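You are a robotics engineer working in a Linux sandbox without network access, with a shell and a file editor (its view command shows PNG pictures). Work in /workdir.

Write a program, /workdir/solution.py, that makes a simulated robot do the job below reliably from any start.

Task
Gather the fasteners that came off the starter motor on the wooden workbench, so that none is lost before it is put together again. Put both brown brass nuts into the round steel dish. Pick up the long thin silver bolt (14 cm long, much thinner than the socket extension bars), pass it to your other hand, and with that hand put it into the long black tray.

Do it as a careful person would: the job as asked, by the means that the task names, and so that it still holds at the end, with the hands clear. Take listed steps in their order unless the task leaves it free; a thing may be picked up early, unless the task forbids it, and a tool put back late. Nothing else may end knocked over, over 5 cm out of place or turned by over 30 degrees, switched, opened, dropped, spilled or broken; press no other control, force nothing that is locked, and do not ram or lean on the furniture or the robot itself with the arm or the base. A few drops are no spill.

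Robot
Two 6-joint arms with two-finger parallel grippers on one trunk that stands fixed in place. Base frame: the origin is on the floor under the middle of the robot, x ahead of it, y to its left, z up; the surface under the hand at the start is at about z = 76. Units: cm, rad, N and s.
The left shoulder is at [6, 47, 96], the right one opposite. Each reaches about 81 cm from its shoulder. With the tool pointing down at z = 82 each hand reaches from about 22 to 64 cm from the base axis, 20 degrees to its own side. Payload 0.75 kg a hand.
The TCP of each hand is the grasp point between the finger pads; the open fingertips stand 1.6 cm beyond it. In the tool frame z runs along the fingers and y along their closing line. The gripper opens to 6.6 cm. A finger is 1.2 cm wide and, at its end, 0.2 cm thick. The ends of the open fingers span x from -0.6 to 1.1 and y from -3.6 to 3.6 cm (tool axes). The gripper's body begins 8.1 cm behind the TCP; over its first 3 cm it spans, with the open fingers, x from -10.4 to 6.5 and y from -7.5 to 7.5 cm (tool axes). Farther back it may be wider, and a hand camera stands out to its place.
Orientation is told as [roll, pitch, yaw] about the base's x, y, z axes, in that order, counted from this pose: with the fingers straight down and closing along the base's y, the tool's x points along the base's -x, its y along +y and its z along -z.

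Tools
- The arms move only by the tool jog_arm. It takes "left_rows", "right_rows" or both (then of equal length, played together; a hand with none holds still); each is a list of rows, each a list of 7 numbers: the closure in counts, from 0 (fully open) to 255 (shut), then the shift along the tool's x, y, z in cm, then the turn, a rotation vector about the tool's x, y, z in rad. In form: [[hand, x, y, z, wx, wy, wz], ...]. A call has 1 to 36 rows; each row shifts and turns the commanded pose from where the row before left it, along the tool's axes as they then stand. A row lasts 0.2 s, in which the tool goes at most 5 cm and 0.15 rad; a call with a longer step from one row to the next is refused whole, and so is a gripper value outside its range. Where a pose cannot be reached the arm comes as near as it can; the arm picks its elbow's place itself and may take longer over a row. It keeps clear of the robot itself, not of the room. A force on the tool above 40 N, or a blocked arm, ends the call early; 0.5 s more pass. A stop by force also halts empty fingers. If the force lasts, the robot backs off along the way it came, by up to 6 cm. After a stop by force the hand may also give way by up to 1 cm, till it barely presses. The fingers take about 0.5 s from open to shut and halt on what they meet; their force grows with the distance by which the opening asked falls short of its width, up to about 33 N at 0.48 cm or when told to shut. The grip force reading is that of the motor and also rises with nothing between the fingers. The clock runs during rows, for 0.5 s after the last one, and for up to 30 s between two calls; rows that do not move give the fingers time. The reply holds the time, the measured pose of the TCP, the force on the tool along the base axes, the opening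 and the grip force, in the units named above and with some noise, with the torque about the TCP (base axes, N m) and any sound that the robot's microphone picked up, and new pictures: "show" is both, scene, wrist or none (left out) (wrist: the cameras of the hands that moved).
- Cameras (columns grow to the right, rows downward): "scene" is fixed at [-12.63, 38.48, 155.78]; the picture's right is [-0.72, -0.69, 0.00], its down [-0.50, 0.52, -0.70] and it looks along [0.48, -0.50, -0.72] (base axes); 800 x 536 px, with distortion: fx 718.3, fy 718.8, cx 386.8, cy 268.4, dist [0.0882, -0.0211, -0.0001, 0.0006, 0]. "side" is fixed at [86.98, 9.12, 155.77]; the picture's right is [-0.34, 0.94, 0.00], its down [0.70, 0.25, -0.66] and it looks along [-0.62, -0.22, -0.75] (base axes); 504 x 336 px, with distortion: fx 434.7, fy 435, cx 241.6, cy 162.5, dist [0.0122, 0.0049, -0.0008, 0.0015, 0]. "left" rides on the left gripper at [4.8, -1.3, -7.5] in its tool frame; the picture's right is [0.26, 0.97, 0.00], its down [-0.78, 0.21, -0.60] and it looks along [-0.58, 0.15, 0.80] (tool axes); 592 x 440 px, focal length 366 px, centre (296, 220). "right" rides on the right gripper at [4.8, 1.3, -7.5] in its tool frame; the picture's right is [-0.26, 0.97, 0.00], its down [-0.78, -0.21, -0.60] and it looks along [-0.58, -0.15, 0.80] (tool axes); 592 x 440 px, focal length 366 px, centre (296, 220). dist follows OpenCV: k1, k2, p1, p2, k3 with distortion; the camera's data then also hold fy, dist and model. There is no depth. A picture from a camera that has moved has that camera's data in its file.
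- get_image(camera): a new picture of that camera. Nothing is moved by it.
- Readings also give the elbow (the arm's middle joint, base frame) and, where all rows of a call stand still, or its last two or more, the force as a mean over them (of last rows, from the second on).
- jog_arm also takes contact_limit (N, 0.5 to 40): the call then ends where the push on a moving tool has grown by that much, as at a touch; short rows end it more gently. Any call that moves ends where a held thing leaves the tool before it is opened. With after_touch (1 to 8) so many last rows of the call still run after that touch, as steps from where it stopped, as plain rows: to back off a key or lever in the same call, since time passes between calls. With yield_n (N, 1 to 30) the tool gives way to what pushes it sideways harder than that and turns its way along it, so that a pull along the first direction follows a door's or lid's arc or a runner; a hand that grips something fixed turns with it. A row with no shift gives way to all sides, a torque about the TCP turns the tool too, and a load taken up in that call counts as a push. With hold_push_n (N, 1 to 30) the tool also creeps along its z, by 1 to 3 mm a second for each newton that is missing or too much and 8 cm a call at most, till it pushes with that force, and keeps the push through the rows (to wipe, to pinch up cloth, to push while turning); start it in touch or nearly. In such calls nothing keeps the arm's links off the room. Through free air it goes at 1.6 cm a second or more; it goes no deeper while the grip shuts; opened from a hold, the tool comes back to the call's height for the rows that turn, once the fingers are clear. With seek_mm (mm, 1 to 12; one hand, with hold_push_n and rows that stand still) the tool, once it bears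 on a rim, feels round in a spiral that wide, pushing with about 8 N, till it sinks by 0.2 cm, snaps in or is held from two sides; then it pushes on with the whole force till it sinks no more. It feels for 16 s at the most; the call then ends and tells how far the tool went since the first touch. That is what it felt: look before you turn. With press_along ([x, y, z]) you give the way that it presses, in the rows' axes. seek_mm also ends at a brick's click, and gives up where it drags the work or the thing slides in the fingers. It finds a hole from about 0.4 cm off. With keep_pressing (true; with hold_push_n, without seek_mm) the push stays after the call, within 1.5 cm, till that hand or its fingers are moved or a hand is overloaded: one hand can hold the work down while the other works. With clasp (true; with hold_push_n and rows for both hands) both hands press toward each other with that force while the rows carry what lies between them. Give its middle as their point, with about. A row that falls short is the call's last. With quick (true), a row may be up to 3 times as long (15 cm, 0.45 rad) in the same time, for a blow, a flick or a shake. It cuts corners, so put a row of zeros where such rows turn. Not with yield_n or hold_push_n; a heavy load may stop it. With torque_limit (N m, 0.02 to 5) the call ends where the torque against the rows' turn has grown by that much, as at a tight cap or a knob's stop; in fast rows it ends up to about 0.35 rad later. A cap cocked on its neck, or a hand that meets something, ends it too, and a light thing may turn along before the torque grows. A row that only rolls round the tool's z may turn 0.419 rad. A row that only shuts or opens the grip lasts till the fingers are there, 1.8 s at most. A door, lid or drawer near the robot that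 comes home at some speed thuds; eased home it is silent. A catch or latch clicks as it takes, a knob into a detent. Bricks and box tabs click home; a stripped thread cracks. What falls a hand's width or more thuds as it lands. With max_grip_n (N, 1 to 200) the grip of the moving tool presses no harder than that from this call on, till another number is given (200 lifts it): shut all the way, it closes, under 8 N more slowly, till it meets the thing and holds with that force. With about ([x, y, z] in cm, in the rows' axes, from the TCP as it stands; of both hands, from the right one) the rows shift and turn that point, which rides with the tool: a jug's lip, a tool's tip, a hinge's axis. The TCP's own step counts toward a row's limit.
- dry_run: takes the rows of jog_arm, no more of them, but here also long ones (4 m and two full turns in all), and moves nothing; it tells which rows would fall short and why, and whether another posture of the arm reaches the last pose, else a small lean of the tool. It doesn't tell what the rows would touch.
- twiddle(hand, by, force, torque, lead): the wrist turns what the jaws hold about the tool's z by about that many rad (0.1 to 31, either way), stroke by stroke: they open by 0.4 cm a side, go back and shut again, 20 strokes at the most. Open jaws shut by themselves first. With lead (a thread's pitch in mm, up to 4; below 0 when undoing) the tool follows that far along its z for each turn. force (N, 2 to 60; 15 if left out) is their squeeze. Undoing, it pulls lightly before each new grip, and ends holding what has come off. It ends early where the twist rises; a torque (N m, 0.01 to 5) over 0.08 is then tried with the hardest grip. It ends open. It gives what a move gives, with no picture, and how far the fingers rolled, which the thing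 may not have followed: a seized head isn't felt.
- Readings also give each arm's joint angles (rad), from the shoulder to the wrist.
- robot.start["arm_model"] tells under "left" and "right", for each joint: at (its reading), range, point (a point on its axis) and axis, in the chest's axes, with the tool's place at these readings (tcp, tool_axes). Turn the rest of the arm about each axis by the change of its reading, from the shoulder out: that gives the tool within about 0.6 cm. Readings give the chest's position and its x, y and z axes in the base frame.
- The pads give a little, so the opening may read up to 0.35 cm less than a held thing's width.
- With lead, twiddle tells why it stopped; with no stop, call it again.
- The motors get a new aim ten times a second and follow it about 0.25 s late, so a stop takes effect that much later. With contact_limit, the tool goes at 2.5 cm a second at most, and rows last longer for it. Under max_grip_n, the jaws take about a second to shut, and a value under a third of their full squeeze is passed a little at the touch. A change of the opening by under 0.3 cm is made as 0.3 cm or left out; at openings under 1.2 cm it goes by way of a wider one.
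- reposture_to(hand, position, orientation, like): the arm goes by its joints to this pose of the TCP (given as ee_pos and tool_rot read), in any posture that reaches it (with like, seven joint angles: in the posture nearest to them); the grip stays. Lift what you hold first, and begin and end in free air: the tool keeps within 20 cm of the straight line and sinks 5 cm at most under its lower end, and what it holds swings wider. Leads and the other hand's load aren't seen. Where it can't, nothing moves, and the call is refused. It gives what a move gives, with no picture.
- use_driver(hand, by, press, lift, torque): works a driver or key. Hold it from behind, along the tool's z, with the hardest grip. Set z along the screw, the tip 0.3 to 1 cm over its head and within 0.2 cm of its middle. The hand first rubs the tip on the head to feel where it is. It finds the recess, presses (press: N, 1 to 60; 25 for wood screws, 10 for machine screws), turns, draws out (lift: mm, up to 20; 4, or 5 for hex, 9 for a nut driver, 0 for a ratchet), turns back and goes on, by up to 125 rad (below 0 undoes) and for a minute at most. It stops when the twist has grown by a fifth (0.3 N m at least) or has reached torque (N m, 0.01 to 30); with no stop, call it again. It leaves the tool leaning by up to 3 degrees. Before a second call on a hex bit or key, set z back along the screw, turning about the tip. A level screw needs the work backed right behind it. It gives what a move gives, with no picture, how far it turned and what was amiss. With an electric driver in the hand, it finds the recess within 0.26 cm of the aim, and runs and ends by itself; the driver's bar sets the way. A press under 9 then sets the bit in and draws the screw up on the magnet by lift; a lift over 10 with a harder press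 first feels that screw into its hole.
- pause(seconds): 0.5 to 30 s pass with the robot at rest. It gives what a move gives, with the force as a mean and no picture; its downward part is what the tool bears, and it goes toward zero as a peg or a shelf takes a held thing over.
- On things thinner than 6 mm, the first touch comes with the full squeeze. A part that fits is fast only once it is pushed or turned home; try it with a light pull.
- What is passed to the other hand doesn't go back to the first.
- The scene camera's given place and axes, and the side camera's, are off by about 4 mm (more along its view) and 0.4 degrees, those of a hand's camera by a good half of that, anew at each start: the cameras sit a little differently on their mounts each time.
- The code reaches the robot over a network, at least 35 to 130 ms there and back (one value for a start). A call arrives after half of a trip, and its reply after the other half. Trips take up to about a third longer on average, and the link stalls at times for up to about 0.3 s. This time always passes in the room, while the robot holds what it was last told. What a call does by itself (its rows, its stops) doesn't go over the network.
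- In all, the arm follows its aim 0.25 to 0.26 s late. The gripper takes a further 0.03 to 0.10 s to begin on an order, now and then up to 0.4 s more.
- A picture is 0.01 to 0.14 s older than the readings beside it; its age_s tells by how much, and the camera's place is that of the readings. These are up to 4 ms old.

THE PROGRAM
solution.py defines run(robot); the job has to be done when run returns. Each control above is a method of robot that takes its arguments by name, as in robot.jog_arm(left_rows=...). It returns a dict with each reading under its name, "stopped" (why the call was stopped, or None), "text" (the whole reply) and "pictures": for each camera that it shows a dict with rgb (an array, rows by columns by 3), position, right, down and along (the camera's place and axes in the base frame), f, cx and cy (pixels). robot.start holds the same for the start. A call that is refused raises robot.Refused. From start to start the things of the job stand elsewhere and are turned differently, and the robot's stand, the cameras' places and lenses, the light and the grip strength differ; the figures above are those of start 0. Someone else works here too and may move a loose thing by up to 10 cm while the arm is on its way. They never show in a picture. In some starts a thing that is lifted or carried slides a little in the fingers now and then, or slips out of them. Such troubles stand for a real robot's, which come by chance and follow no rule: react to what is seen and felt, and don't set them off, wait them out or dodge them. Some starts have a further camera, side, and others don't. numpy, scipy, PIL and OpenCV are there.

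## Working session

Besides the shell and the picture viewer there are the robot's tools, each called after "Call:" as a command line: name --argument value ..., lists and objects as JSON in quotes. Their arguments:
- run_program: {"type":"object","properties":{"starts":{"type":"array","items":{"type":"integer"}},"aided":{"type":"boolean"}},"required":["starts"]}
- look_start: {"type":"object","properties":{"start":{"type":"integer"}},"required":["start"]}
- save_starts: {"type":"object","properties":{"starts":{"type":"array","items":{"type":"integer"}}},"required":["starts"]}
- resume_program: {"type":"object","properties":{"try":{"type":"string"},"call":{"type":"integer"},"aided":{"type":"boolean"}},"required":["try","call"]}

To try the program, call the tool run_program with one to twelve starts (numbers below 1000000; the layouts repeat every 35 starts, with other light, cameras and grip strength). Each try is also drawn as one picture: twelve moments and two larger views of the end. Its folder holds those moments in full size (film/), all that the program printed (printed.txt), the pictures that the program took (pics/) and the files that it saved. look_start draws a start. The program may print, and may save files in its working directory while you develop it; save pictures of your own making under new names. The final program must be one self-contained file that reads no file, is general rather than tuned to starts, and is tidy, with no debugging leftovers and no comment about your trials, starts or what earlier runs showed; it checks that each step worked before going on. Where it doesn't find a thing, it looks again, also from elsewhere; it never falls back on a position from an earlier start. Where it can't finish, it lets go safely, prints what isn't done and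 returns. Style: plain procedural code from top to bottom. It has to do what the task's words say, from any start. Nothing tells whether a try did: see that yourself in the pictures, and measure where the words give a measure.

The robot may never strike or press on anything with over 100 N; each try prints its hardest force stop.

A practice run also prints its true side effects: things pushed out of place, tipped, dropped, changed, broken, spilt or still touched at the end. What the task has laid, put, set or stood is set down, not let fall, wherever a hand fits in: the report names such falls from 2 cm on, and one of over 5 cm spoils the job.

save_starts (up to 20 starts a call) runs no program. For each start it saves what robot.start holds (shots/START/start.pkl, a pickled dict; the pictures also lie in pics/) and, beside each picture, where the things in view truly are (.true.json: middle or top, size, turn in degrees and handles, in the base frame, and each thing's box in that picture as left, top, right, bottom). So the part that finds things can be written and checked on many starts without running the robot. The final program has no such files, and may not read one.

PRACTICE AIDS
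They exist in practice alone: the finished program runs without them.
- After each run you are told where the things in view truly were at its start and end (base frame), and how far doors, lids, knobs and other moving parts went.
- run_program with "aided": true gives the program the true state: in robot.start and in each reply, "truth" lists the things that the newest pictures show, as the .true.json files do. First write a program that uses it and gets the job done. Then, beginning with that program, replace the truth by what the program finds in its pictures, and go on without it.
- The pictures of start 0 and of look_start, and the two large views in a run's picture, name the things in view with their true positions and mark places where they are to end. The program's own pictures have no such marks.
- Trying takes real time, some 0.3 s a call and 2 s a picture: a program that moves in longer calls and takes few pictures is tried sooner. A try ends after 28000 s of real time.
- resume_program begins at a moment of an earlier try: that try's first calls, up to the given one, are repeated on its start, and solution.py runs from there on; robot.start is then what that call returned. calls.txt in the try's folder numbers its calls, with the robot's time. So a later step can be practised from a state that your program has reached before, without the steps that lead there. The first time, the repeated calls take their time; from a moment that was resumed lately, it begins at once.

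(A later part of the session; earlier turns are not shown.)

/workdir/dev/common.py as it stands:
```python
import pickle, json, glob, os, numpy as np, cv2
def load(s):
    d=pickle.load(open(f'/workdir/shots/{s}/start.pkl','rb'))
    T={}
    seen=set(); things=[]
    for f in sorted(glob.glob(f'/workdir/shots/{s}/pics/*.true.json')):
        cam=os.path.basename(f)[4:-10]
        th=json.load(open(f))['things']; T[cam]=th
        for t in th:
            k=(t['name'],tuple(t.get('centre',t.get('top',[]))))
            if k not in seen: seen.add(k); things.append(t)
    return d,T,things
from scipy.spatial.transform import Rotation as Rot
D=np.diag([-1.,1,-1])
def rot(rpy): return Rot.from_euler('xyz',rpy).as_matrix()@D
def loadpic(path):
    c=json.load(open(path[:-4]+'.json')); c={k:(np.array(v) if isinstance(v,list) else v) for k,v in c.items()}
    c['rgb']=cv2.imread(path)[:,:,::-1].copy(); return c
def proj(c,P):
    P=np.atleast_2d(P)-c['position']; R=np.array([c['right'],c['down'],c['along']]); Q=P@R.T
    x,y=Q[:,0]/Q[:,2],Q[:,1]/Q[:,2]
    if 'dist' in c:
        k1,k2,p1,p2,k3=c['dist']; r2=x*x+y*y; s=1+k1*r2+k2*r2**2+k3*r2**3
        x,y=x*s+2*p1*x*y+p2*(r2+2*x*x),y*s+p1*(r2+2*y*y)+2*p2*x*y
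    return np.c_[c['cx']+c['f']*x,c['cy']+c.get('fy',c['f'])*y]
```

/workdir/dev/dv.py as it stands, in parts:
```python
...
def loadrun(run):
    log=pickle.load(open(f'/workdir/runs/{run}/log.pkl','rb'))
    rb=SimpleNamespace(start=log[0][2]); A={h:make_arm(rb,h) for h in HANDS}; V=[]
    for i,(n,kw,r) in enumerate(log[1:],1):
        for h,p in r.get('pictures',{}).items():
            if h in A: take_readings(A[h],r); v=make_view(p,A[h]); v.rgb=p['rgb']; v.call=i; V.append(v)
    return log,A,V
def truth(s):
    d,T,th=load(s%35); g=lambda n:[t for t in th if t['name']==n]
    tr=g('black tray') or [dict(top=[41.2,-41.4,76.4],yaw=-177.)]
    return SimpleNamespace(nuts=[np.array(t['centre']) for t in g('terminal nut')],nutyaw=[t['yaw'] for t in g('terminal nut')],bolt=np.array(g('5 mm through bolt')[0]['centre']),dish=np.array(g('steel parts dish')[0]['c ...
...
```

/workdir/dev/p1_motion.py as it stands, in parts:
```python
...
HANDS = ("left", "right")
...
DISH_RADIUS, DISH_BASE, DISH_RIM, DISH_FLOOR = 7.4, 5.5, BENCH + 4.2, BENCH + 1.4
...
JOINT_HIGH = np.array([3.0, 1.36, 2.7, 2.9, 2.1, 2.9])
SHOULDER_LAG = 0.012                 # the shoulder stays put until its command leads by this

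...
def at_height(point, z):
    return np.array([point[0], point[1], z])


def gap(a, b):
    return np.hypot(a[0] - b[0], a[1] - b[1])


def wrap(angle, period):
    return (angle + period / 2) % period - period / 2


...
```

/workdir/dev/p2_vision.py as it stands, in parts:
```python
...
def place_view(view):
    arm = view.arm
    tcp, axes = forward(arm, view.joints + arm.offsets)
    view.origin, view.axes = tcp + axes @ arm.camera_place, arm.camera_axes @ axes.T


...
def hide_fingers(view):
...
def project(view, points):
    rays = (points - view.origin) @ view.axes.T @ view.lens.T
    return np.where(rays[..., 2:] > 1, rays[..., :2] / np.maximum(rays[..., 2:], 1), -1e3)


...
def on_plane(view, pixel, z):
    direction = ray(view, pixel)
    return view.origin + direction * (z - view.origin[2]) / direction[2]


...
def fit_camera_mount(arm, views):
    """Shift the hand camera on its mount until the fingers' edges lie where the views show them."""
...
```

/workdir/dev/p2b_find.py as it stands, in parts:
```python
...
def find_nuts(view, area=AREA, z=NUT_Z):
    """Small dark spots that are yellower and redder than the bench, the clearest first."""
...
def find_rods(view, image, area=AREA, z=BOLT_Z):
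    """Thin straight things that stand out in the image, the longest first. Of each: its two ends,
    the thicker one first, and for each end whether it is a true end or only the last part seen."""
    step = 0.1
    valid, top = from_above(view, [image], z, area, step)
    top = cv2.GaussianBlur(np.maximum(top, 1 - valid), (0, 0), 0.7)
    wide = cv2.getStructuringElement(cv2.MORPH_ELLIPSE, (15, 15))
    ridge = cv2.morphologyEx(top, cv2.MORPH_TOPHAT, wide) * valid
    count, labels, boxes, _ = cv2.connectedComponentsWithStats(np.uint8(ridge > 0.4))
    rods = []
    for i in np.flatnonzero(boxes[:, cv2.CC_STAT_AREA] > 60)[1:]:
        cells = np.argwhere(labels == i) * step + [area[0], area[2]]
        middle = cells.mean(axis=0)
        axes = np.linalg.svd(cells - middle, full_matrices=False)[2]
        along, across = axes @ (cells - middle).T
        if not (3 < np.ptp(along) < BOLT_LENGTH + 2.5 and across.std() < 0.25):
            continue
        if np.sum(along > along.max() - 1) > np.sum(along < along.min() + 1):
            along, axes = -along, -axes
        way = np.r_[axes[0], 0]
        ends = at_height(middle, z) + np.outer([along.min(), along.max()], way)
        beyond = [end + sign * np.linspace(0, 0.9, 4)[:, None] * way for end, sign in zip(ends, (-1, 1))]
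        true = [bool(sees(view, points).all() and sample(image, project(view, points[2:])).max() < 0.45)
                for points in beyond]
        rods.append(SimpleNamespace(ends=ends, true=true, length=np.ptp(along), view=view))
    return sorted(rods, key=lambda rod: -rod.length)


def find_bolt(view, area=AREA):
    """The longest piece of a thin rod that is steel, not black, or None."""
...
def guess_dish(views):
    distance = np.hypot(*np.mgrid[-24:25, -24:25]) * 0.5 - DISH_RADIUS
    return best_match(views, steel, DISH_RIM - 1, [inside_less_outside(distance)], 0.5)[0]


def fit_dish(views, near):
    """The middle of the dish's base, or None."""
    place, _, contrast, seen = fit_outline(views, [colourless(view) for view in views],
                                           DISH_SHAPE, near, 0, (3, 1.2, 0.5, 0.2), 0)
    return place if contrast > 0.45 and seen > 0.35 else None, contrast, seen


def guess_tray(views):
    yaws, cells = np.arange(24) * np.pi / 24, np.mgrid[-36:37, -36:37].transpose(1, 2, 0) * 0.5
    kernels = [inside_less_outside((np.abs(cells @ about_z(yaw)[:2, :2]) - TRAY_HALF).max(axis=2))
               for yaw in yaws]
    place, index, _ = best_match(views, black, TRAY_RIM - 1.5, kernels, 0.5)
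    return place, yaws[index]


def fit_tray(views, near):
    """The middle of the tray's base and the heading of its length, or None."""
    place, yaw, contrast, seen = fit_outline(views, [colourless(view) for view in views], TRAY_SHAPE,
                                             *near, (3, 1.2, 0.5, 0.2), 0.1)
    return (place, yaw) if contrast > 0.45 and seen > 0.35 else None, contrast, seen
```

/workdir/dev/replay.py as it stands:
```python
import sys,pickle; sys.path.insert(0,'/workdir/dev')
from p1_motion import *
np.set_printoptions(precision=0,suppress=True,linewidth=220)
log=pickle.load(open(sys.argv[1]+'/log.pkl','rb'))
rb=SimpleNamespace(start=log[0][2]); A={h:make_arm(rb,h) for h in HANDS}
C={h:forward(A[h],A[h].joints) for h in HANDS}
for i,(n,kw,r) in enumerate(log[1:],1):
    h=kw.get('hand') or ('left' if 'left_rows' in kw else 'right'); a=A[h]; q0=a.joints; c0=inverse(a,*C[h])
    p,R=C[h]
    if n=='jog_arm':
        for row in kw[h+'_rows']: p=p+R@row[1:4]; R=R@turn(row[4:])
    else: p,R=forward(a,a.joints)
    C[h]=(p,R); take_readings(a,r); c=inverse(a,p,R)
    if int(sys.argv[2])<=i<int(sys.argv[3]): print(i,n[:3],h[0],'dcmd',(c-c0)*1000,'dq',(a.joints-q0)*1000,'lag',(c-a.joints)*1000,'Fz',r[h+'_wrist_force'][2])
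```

```bash
cd /workdir && python - <<'EOF'
p='dev/p2b_find.py'; s=open(p).read()
s=s.replace("""    top = cv2.GaussianBlur(np.maximum(top, 1 - valid), (0, 0), 0.7)""","""    valid = np.pad(valid[8:-8, 8:-8], 8)
    top = cv2.GaussianBlur(np.maximum(top, 1 - valid), (0, 0), 0.7)""")
s=s.replace("return place if contrast > 0.45 and seen > 0.35 else None, contrast, seen","return place if contrast > 0.45 and seen > 0.28 else None")
s=s.replace("return (place, yaw) if contrast > 0.45 and seen > 0.35 else None, contrast, seen","return (place, yaw) if contrast > 0.35 and seen > 0.35 else None")
s+='''

def calibrate(arms, views):
    """Find the joint offsets with which the views of both hands agree on where things lie."""
    marks = []
    for view in views:
        bolt = find_bolt(view)
        points = [("nut", nut) for nut in find_nuts(view)]
        points += [("end", end) for end, true in zip(bolt.ends, bolt.true) if true] if bolt else []
        marks += [(kind, view, project(view, point), point[2]) for kind, point in points]

    def places(offsets, marks):
        for arm, values in zip(arms.values(), offsets.reshape(2, 6)):
            arm.offsets = values
        for view in views:
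            place_view(view)
        return np.array([on_plane(view, pixel, z)[:2] for _, view, pixel, z in marks])

    def misses(offsets, marks, pairs, scale):
        at = places(offsets, marks)
        apart = at[pairs[:, 0]] - at[pairs[:, 1]]
        softened = apart / np.sqrt(1 + (apart**2).sum(axis=1, keepdims=True) / scale**2)
        return np.r_[softened.ravel() / 0.25, offsets / np.tile(OFFSET_SPREAD, 2)]

    offsets = np.zeros(12)
    for scales in ((4, 2, 1), (1, 0.5, 0.3)):
        near = guess_dish(views)
        dishes = [(view, fit_dish([view], near)) for view in views]
        used = marks + [("dish", view, project(view, at_height(dish, DISH_RIM)), DISH_RIM)
                        for view, dish in dishes if dish is not None]
        at = places(offsets, used)
        pairs = np.array([(i, j) for (i, a), (j, b) in combinations(enumerate(used), 2)
                          if a[0] == b[0] and a[1] is not b[1] and gap(at[i], at[j]) < 7])
        for scale in scales if len(pairs) else ():
            offsets = least_squares(misses, offsets, args=(used, pairs, scale), x_scale=0.02).x
        at = places(offsets, used)
    return used, at, pairs
'''
open(p,'w').write(s)
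p='dev/p1_motion.py'; s=open(p).read()
s=s.replace("SHOULDER_LAG =","OFFSET_SPREAD = np.radians([2, 1, 1, 4, 2, 2])    # how far a joint's reading may be off\nSHOULDER_LAG =",1)
open(p,'w').write(s)
EOF
cat > dev/t3.py <<'EOF'
exec(open('/workdir/dev/dv.py').read())
import time
f=lambda x:None if x is None else np.round(np.float64(x),2).tolist()
for s in (11,13,15,24,47,61):
    log,A,V=loadrun(f'007_start{s}'); T=truth(s); t=time.time()
    for h in HANDS:
        vs=[v for v in V if v.arm.hand==h]; c=A[h].camera_place; fit_camera_mount(A[h],vs); print('mount',A[h].camera_place-c,end=' ')
        for v in vs: v.valid[2:-2,2:-2]=1; place_view(v); hide_fingers(v)
    used,at,pairs=calibrate(A,V)
    print('\n==',s,'time',round(time.time()-t,1),np.degrees(A['left'].offsets),np.degrees(A['right'].offsets))
    G={'nut':T.nuts,'end':[T.bolt+[7,0,0],T.bolt-[7,0,0]],'dish':[T.dish]}
    for k in G:
        for g in G[k]:
            e=np.array([a-g[:2] for u,a in zip(used,at) if u[0]==k and gap(a,g)==min(gap(a,x) for x in G[k])]); print(k,len(e),e.mean(0),e.std(0),end=' | ')
    d=fit_dish(V,guess_dish(V)); tr=fit_tray(V,guess_tray(V)); print('\n dish',d-T.dish,'tray',tr and (tr[0]-T.tray,wrap(np.degrees(tr[1])-T.trayyaw,180)))
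EOF
python dev/t3.py
```

```text
mount [ 0.09 -0.09 -0.17] mount [-0.03  0.01  0.01] 
== 11 time 2.3 [-1.24 -0.4   0.37  3.28 -0.85 -0.53] [-1.23  0.22 -0.39  1.54 -0.11  0.18]
nut 4 [0.29 0.37] [0.04 0.07] | nut 6 [0.39 0.27] [0.03 0.03] | end 4 [0.4  0.25] [0.04 0.03] | end 4 [0.3  0.35] [0.11 0.2 ] | dish 5 [0.24 0.21] [0.12 0.05] | 
 dish [ 0.33  0.3  -2.1 ] tray (array([ 0.77,  0.57, -0.4 ]), np.float64(-0.07295779513083289))
mount [-0.29 -0.1  -0.11] mount [0.01 0.28 0.2 ] 
== 13 time 2.1 [-0.13 -0.26  0.04  1.91  1.83 -0.82] [-1.3  -0.1  -0.18  3.36  0.49  0.59]
nut 5 [0.16 1.27] [0.02 0.02] | nut 5 [0.14 1.33] [0.01 0.02] | end 3 [0.22 0.97] [0.03 0.02] | end 2 [0.16 0.77] [0.01 0.1 ] | dish 2 [-0.07  0.81] [0.07 0.11] | 
 dish [-0.03  0.87 -2.1 ] tray (array([ 0.73,  0.73, -0.4 ]), np.float64(1.3369015219719245))
mount [ 0.25 -0.01 -0.24] mount [-0.01 -0.12 -0.03] 
== 15 time 2.2 [-1.01  0.02 -0.2   0.86 -0.37 -0.62] [-0.47 -0.22  0.03  1.11  1.44  0.86]
nut 5 [-0.33  0.12] [0.11 0.14] | nut 5 [-0.34 -0.01] [0.05 0.05] | end 3 [-0.31 -0.07] [0.09 0.06] | end 5 [-0.36  0.03] [0.06 0.06] | dish 4 [-0.08 -0.14] [0.03 0.14] | 
 dish [-0.03 -0.13 -2.1 ] tray (array([-1.1, -0.2, -0.4]), np.float64(0.2532391609253182))
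mount [ 0.21  0.21 -0.03] mount [ 0.18 -0.06  0.01] 
== 24 time 2.3 [ 1.22 -0.06 -0.5  -3.84  1.52 -0.25] [-0.92 -0.45  0.06  3.08  0.84 -0.63]
nut 5 [-0.4  -0.01] [0.04 0.04] | nut 5 [-0.4  0. ] [0.05 0.04] | end 5 [-0.37  0.04] [0.07 0.05] | end 5 [-0.33  0.09] [0.06 0.15] | dish 6 [-0.42  0.06] [0.05 0.06] | 
 dish [-0.4   0.17 -2.1 ] tray (array([-0.1 ,  0.43, -0.4 ]), np.float64(-0.29183118052328894))
mount [ 0.22  0.   -0.24] mount [ 0.32 -0.34 -0.01] 
== 47 time 2.9 [-1.24 -0.17 -0.26  1.63  0.47 -2.24] [ 0.04 -0.07  0.01 -0.17  1.81 -0.26]
nut 3 [-0.49 -0.18] [0.03 0.01] | nut 5 [-0.63 -0.41] [0.04 0.03] | end 5 [-0.74 -0.34] [0.16 0.03] | end 2 [-0.58 -0.16] [0.03 0.01] | dish 4 [-0.83 -0.46] [0.24 0.31] | 
 dish [-0.9  -0.17 -2.1 ] tray (array([-1.27, -0.43, -0.4 ]), np.float64(-0.13521102434589238))
mount [ 0.01 -0.03  0.03] mount [-0.13  0.    0.09] 
== 61 time 2.2 [-0.1  -0.6   0.24 -0.08  0.7  -0.2 ] [-0.95 -0.34 -0.2   4.84 -0.12  0.77]
nut 6 [-0.6   0.21] [0.03 0.05] | nut 5 [-0.55  0.27] [0.02 0.05] | end 2 [-0.53  0.27] [0.01 0.03] | end 4 [-0.43  0.25] [0.05 0.09] | dish 2 [-0.64  0.16] [0.   0.08] | 
 dish [-0.6  0.3 -2.1] tray (array([-0.17, -0.8 , -0.4 ]), np.float64(0.6630984780280755))
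```

```bash
cd /workdir && python - <<'EOF'
p='dev/p2b_find.py'; s=open(p).read()
s=s.replace("""        at = places(offsets, used)
    return used, at, pairs
""","""        places(offsets, used)
""")
open(p,'w').write(s)
EOF
python dev/replay.py runs/007_start13 1 45 | cut -c1-150; python - <<'EOF'
import sys; sys.path.insert(0,'/workdir/dev')
from common import *
d,T,th=load(11)
for t in th:
    if any(k in t['name'] for k in('motor','pinion','dish','tray','case','hex')): print({k:v for k,v in t.items() if k!='box'})
print(d['arm_model']['left'])
EOF
```

```text
1 jog r dcmd [-520. -758.  707.    0.   27. -520.] dq [-529. -745.  698.   10.   20. -534.] lag [  9. -13.   9.  -9.   7.  14.] Fz 4.0
2 jog l dcmd [ 232. -553.  517.   -1.   12.  230.] dq [ 230. -544.  517.   -7.    6.  232.] lag [ 2. -9.  0.  6.  6. -2.] Fz 4.3
3 jog l dcmd [0. 0. 0. 0. 0. 0.] dq [ 1. -3.  4.  1.  0.  1.] lag [ 1. -6. -4.  5.  5. -3.] Fz 3.6
4 jog l dcmd [-264.  471. -572. -112.  208. -267.] dq [-257.  446. -554. -104.  204. -265.] lag [ -6.  20. -21.  -3.   9.  -5.] Fz -9.4
5 jog l dcmd [0. 0. 0. 0. 0. 0.] dq [-0.  2. -3. -1.  2. -1.] lag [ -5.  18. -18.  -2.   7.  -5.] Fz -8.3
6 jog l dcmd [-201.  375. -452.  112.   -6. -371.] dq [-208.  396. -482.  113.    7. -376.] lag [ 2. -4. 11. -3. -6.  0.] Fz -9.6
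7 jog l dcmd [0. 0. 0. 0. 0. 0.] dq [-1.  2. -3.  1. -2. -5.] lag [ 3. -6. 14. -4. -4.  5.] Fz -10.3
8 jog l dcmd [ 566. -486.  693.    0. -231. 1875.] dq [ 568. -477.  706.  -13. -235. 1873.] lag [  1. -15.   1.   9.  -1.   7.] Fz 4.5
9 jog l dcmd [0. 0. 0. 0. 0. 0.] dq [ 1. -1.  1.  0. -0.  3.] lag [ -1. -15.   0.   9.  -0.   3.] Fz 3.1
10 jog r dcmd [ 525.  401. -409.   95.  134.  523.] dq [ 523.  369. -378.   86.  124.  527.] lag [ 10.  19. -22.   1.  16.  10.] Fz -8.4
11 jog r dcmd [0. 0. 0. 0. 0. 0.] dq [ 0.  1. -2.  1.  1.  0.] lag [ 10.  18. -19.  -0.  16.   9.] Fz -7.9
12 jog r dcmd [ 353.  512. -613.  -95.   -2.  355.] dq [ 359.  515. -622. -100.   11.  357.] lag [  4.  16. -10.   4.   3.   7.] Fz -9.2
13 jog r dcmd [0. 0. 0. 0. 0. 0.] dq [ 1.  3. -3. -1.  0.  1.] lag [ 3. 13. -7.  5.  2.  6.] Fz -8.4
14 jog r dcmd [  56.  182. -134.  -93. -152. -374.] dq [  55.  195. -146.  -93. -138. -362.] lag [  3.   0.   5.   5. -12.  -6.] Fz -3.6
15 jog r dcmd [0. 0. 0. 0. 0. 0.] dq [ 1.  0. -0. -1. -1.  1.] lag [  2.  -0.   6.   6. -11.  -7.] Fz -4.6
16 jog r dcmd [ -310.  -323.   417.   125.   -95. -1108.] dq [ -308.  -298.   417.   129.  -111. -1113.] lag [  0. -25.   5.   2.   5.  -2.] Fz 1.5
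17 jog r dcmd [0. 0. 0. 0. 0. 0.] dq [-0. -1.  2.  0. -1. -2.] lag [  0. -24.   4.   2.   5.   0.] Fz 2.3
18 jog r dcmd [-623. -773.  739.  -32.  115.  604.] dq [-625. -795.  748.  -23.  104.  596.] lag [ 2. -1. -6. -8. 16.  8.] Fz 3.0
19 jog r dcmd [0. 0. 0. 0. 0. 0.] dq [-4. -3.  2.  0.  0. -2.] lag [ 7.  2. -8. -8. 16. 11.] Fz 3.6
20 jog l dcmd [ -255.   410.  -262.     0.  -124. -1390.] dq [ -253.   386.  -257.     9.  -117. -1383.] lag [-3.  9. -5. -0. -7. -3.] Fz -1.5
21 jog l dcmd [ -3. -24.  -5.  -0.  -7.  -3.] dq [-1.  1. -6. -3. -5. -1.] lag [ -5. -16.  -3.   2. -10.  -6.] Fz -3.9
22 jog l dcmd [-2. -4.  2.  2. -3. -3.] dq [-3. -0. -2.  1. -2. -3.] lag [ -5. -20.   0.   4. -11.  -6.] Fz -7.3
23 jog l dcmd [ 1. -4.  3.  2. -1.  0.] dq [-0. -1.  0.  0. -9. -0.] lag [ -4. -23.   3.   5.  -2.  -6.] Fz 0.6
24 jog l dcmd [ 1. -3.  3.  1.  8.  0.] dq [-0. -0. -0.  1.  4. -0.] lag [ -3. -25.   7.   5.   2.  -5.] Fz -2.8
25 jog l dcmd [ 1. -3.  3.  1.  4.  1.] dq [-0. -2.  3.  1.  1. -1.] lag [ -2. -26.   7.   5.   6.  -4.] Fz -1.1
26 jog l dcmd [ 1. -1.  0. -0.  4.  1.] dq [-0.  2. -4. -0.  7. -0.] lag [ -1. -29.  11.   5.   2.  -2.] Fz -2.5
27 jog l dcmd [ 1. -3. -7.  0.  7.  1.] dq [ 2. -3.  1. -2. 10.  4.] lag [ -1. -29.   2.   7.  -1.  -5.] Fz -7.1
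28 jog l dcmd [-0.  0. -9.  2. -3. -3.] dq [-1. -2. -3.  4. -1. -2.] lag [ -1. -27.  -3.   5.  -3.  -6.] Fz -8.5
29 jog l dcmd [ 0. 41. -5. -2. -2. -1.] dq [ 0.  6. -4.  3. -2. -6.] lag [-1.  8. -4.  0. -3. -2.] Fz -1.1
30 jog l dcmd [  0. -24.  -1.  -5.   0.   5.] dq [-1.  2. -2. -0.  0. -1.] lag [  0. -18.  -4.  -5.  -3.   3.] Fz -1.1
31 jog l dcmd [ 1. -6.  0. -5.  0.  5.] dq [ 0. -0. -1. -5. -4.  7.] lag [  1. -23.  -3.  -5.   1.   2.] Fz -3.5
32 jog l dcmd [ 0. -5.  1. -0.  4. -2.] dq [ 0. -1.  0. -2.  5. -0.] lag [  1. -28.  -2.  -3.   1.   0.] Fz -8.2
33 jog l dcmd [ 0. -5.  1.  2. -1. -1.] dq [-0. -2. -1. -4. -0.  2.] lag [  1. -31.  -0.   2.   0.  -3.] Fz -7.1
34 jog l dcmd [ -3.  46. -15.   5.  10.  -6.] dq [ 0.  1. -5.  3.  8. -9.] lag [ -2.  15. -11.   4.   3.   1.] Fz -3.4
35 jog l dcmd [ -3.   3. -11.   2.   2.   3.] dq [ -1.   6. -12.   2.   3.   2.] lag [ -4.  12. -10.   4.   2.   2.] Fz -2.3
36 jog l dcmd [ -2. -27.   1.   0.  -1.   1.] dq [-5.  1. -3.  3. -4.  2.] lag [ -1. -16.  -6.   1.   5.   1.] Fz 1.7
37 jog l dcmd [ 3. -4.  4. -3.  3. -0.] dq [-0. -0. -0.  0.  0. -0.] lag [  2. -20.  -2.  -2.   7.   1.] Fz -1.2
38 jog l dcmd [ 3. -4.  4. -3.  3. -0.] dq [ 3. -1.  1. -7.  3.  0.] lag [  2. -23.   1.   2.   7.   1.] Fz -1.9
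39 jog l dcmd [ 0. -3.  3.  4. -1. -1.] dq [ 4.  1. -0. -2.  4.  4.] lag [ -1. -26.   4.   7.   2.  -4.] Fz -3.6
40 jog l dcmd [ 13.  41.   4.   5. -12.  12.] dq [10.  2.  3.  5. -9.  7.] lag [ 2. 14.  5.  8. -1.  1.] Fz 6.5
41 jog l dcmd [ 3.  2.  1.  1. -3.  5.] dq [ 2.  7.  1.  4. -0.  1.] lag [ 3.  8.  5.  4. -4.  5.] Fz 2.4
42 jog l dcmd [  1. -26.  -1.  -3.  -3.   4.] dq [ 2.  1. -2.  1.  3.  1.] lag [  3. -19.   6.  -1. -10.   8.] Fz -4.2
43 jog l dcmd [-0. -7.  2. -5. -6.  3.] dq [  1.  -1.   2.  -6. -11.   9.] lag [  2. -24.   5.   1.  -4.   2.] Fz 0.5
44 jog l dcmd [-1. -6. -1.  1.  5. -6.] dq [-1. -0. -0.  1.  3. -2.] lag [  2. -30.   5.   2.  -2.  -3.] Fz -3.4
{'name': 'steel parts dish', 'centre': [42.0, 1.5, 78.1], 'size': [15.0, 14.6, 4.2], 'yaw': 132.0, 'tilt': 0, 'foot_top_z': [76.0, 80.2]}
{'name': 'black tray', 'top': [38.7, -27.5, 76.4], 'size': [24.4, 12.4], 'yaw': -23.0}
{'name': 'parts tray', 'centre': [38.7, -27.5, 78.8], 'size': [25.0, 13.0, 5.6], 'yaw': -23.0, 'tilt': 0, 'foot_top_z': [76.0, 81.6]}
{'name': 'pinion', 'centre': [58.2, 23.9, 81.4], 'moves': 'turns', 'axis': [0.9, -0.43, -0.11], 'pivot': [58.5, 23.8, 81.3], 'now': 0.0, 'shut_open': [0.0, 360.0]}
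{'name': 'left case latch', 'centre': [55.8, -16.7, 76.5], 'handles': [[54.8, -16.7, 76.6]], 'moves': 'turns', 'axis': [0.0, -1.0, 0.0], 'pivot': [58.4, -16.7, 76.6], 'now': 0.0, 'shut_open': [-90.0, 0.0]}
{'name': 'starter motor', 'centre': [67.7, 17.6, 79.6], 'size': [15.2, 8.9, 19.6], 'yaw': -117.0, 'tilt': 96, 'foot_top_z': [72.7, 86.5]}
{'at': [0.67579, -0.01292, 0.0, 1.64567, -0.0007, 1.51739, 0.67248], 'range': [[-3.05433, 3.05433], [-1.81514, 1.22173], [0.0, 0.0], [0.03491, 3.10669], [-3.05433, 3.05433], [-1.8326, 2.19911], [-3.05433, 3.05433]], 'point': [[6.0, 47.0, -4.8], [6.0, 47.0, 0.0], [6.0, 47.0, 0.0], [10.34, 43.52, 30.07], [25.92, 31.03, 28.83], [33.7, 24.79, 28.21], [33.64, 24.85, 17.74]], 'axis': [[0.0, 0.0, -1.0], [0.6256, 0.7802, 0.0], [0.0, 0.0, 0.0], [0.6256, 0.7802, 0.0], [-0.7787, 0.6244, 0.062], [0.6256, 0.7802, 0.0008], [0.0063, -0.006, 1.0]], 'slides': [False, False, False, False, False, False, False], 'tcp': [33.59, 24.91, 8.24], 'tool_axes': [[-1.0, 0.0026, 0.0055], [0.0026, 1.0, 0.006], [-0.0055, 0.006, -1.0]]}
```

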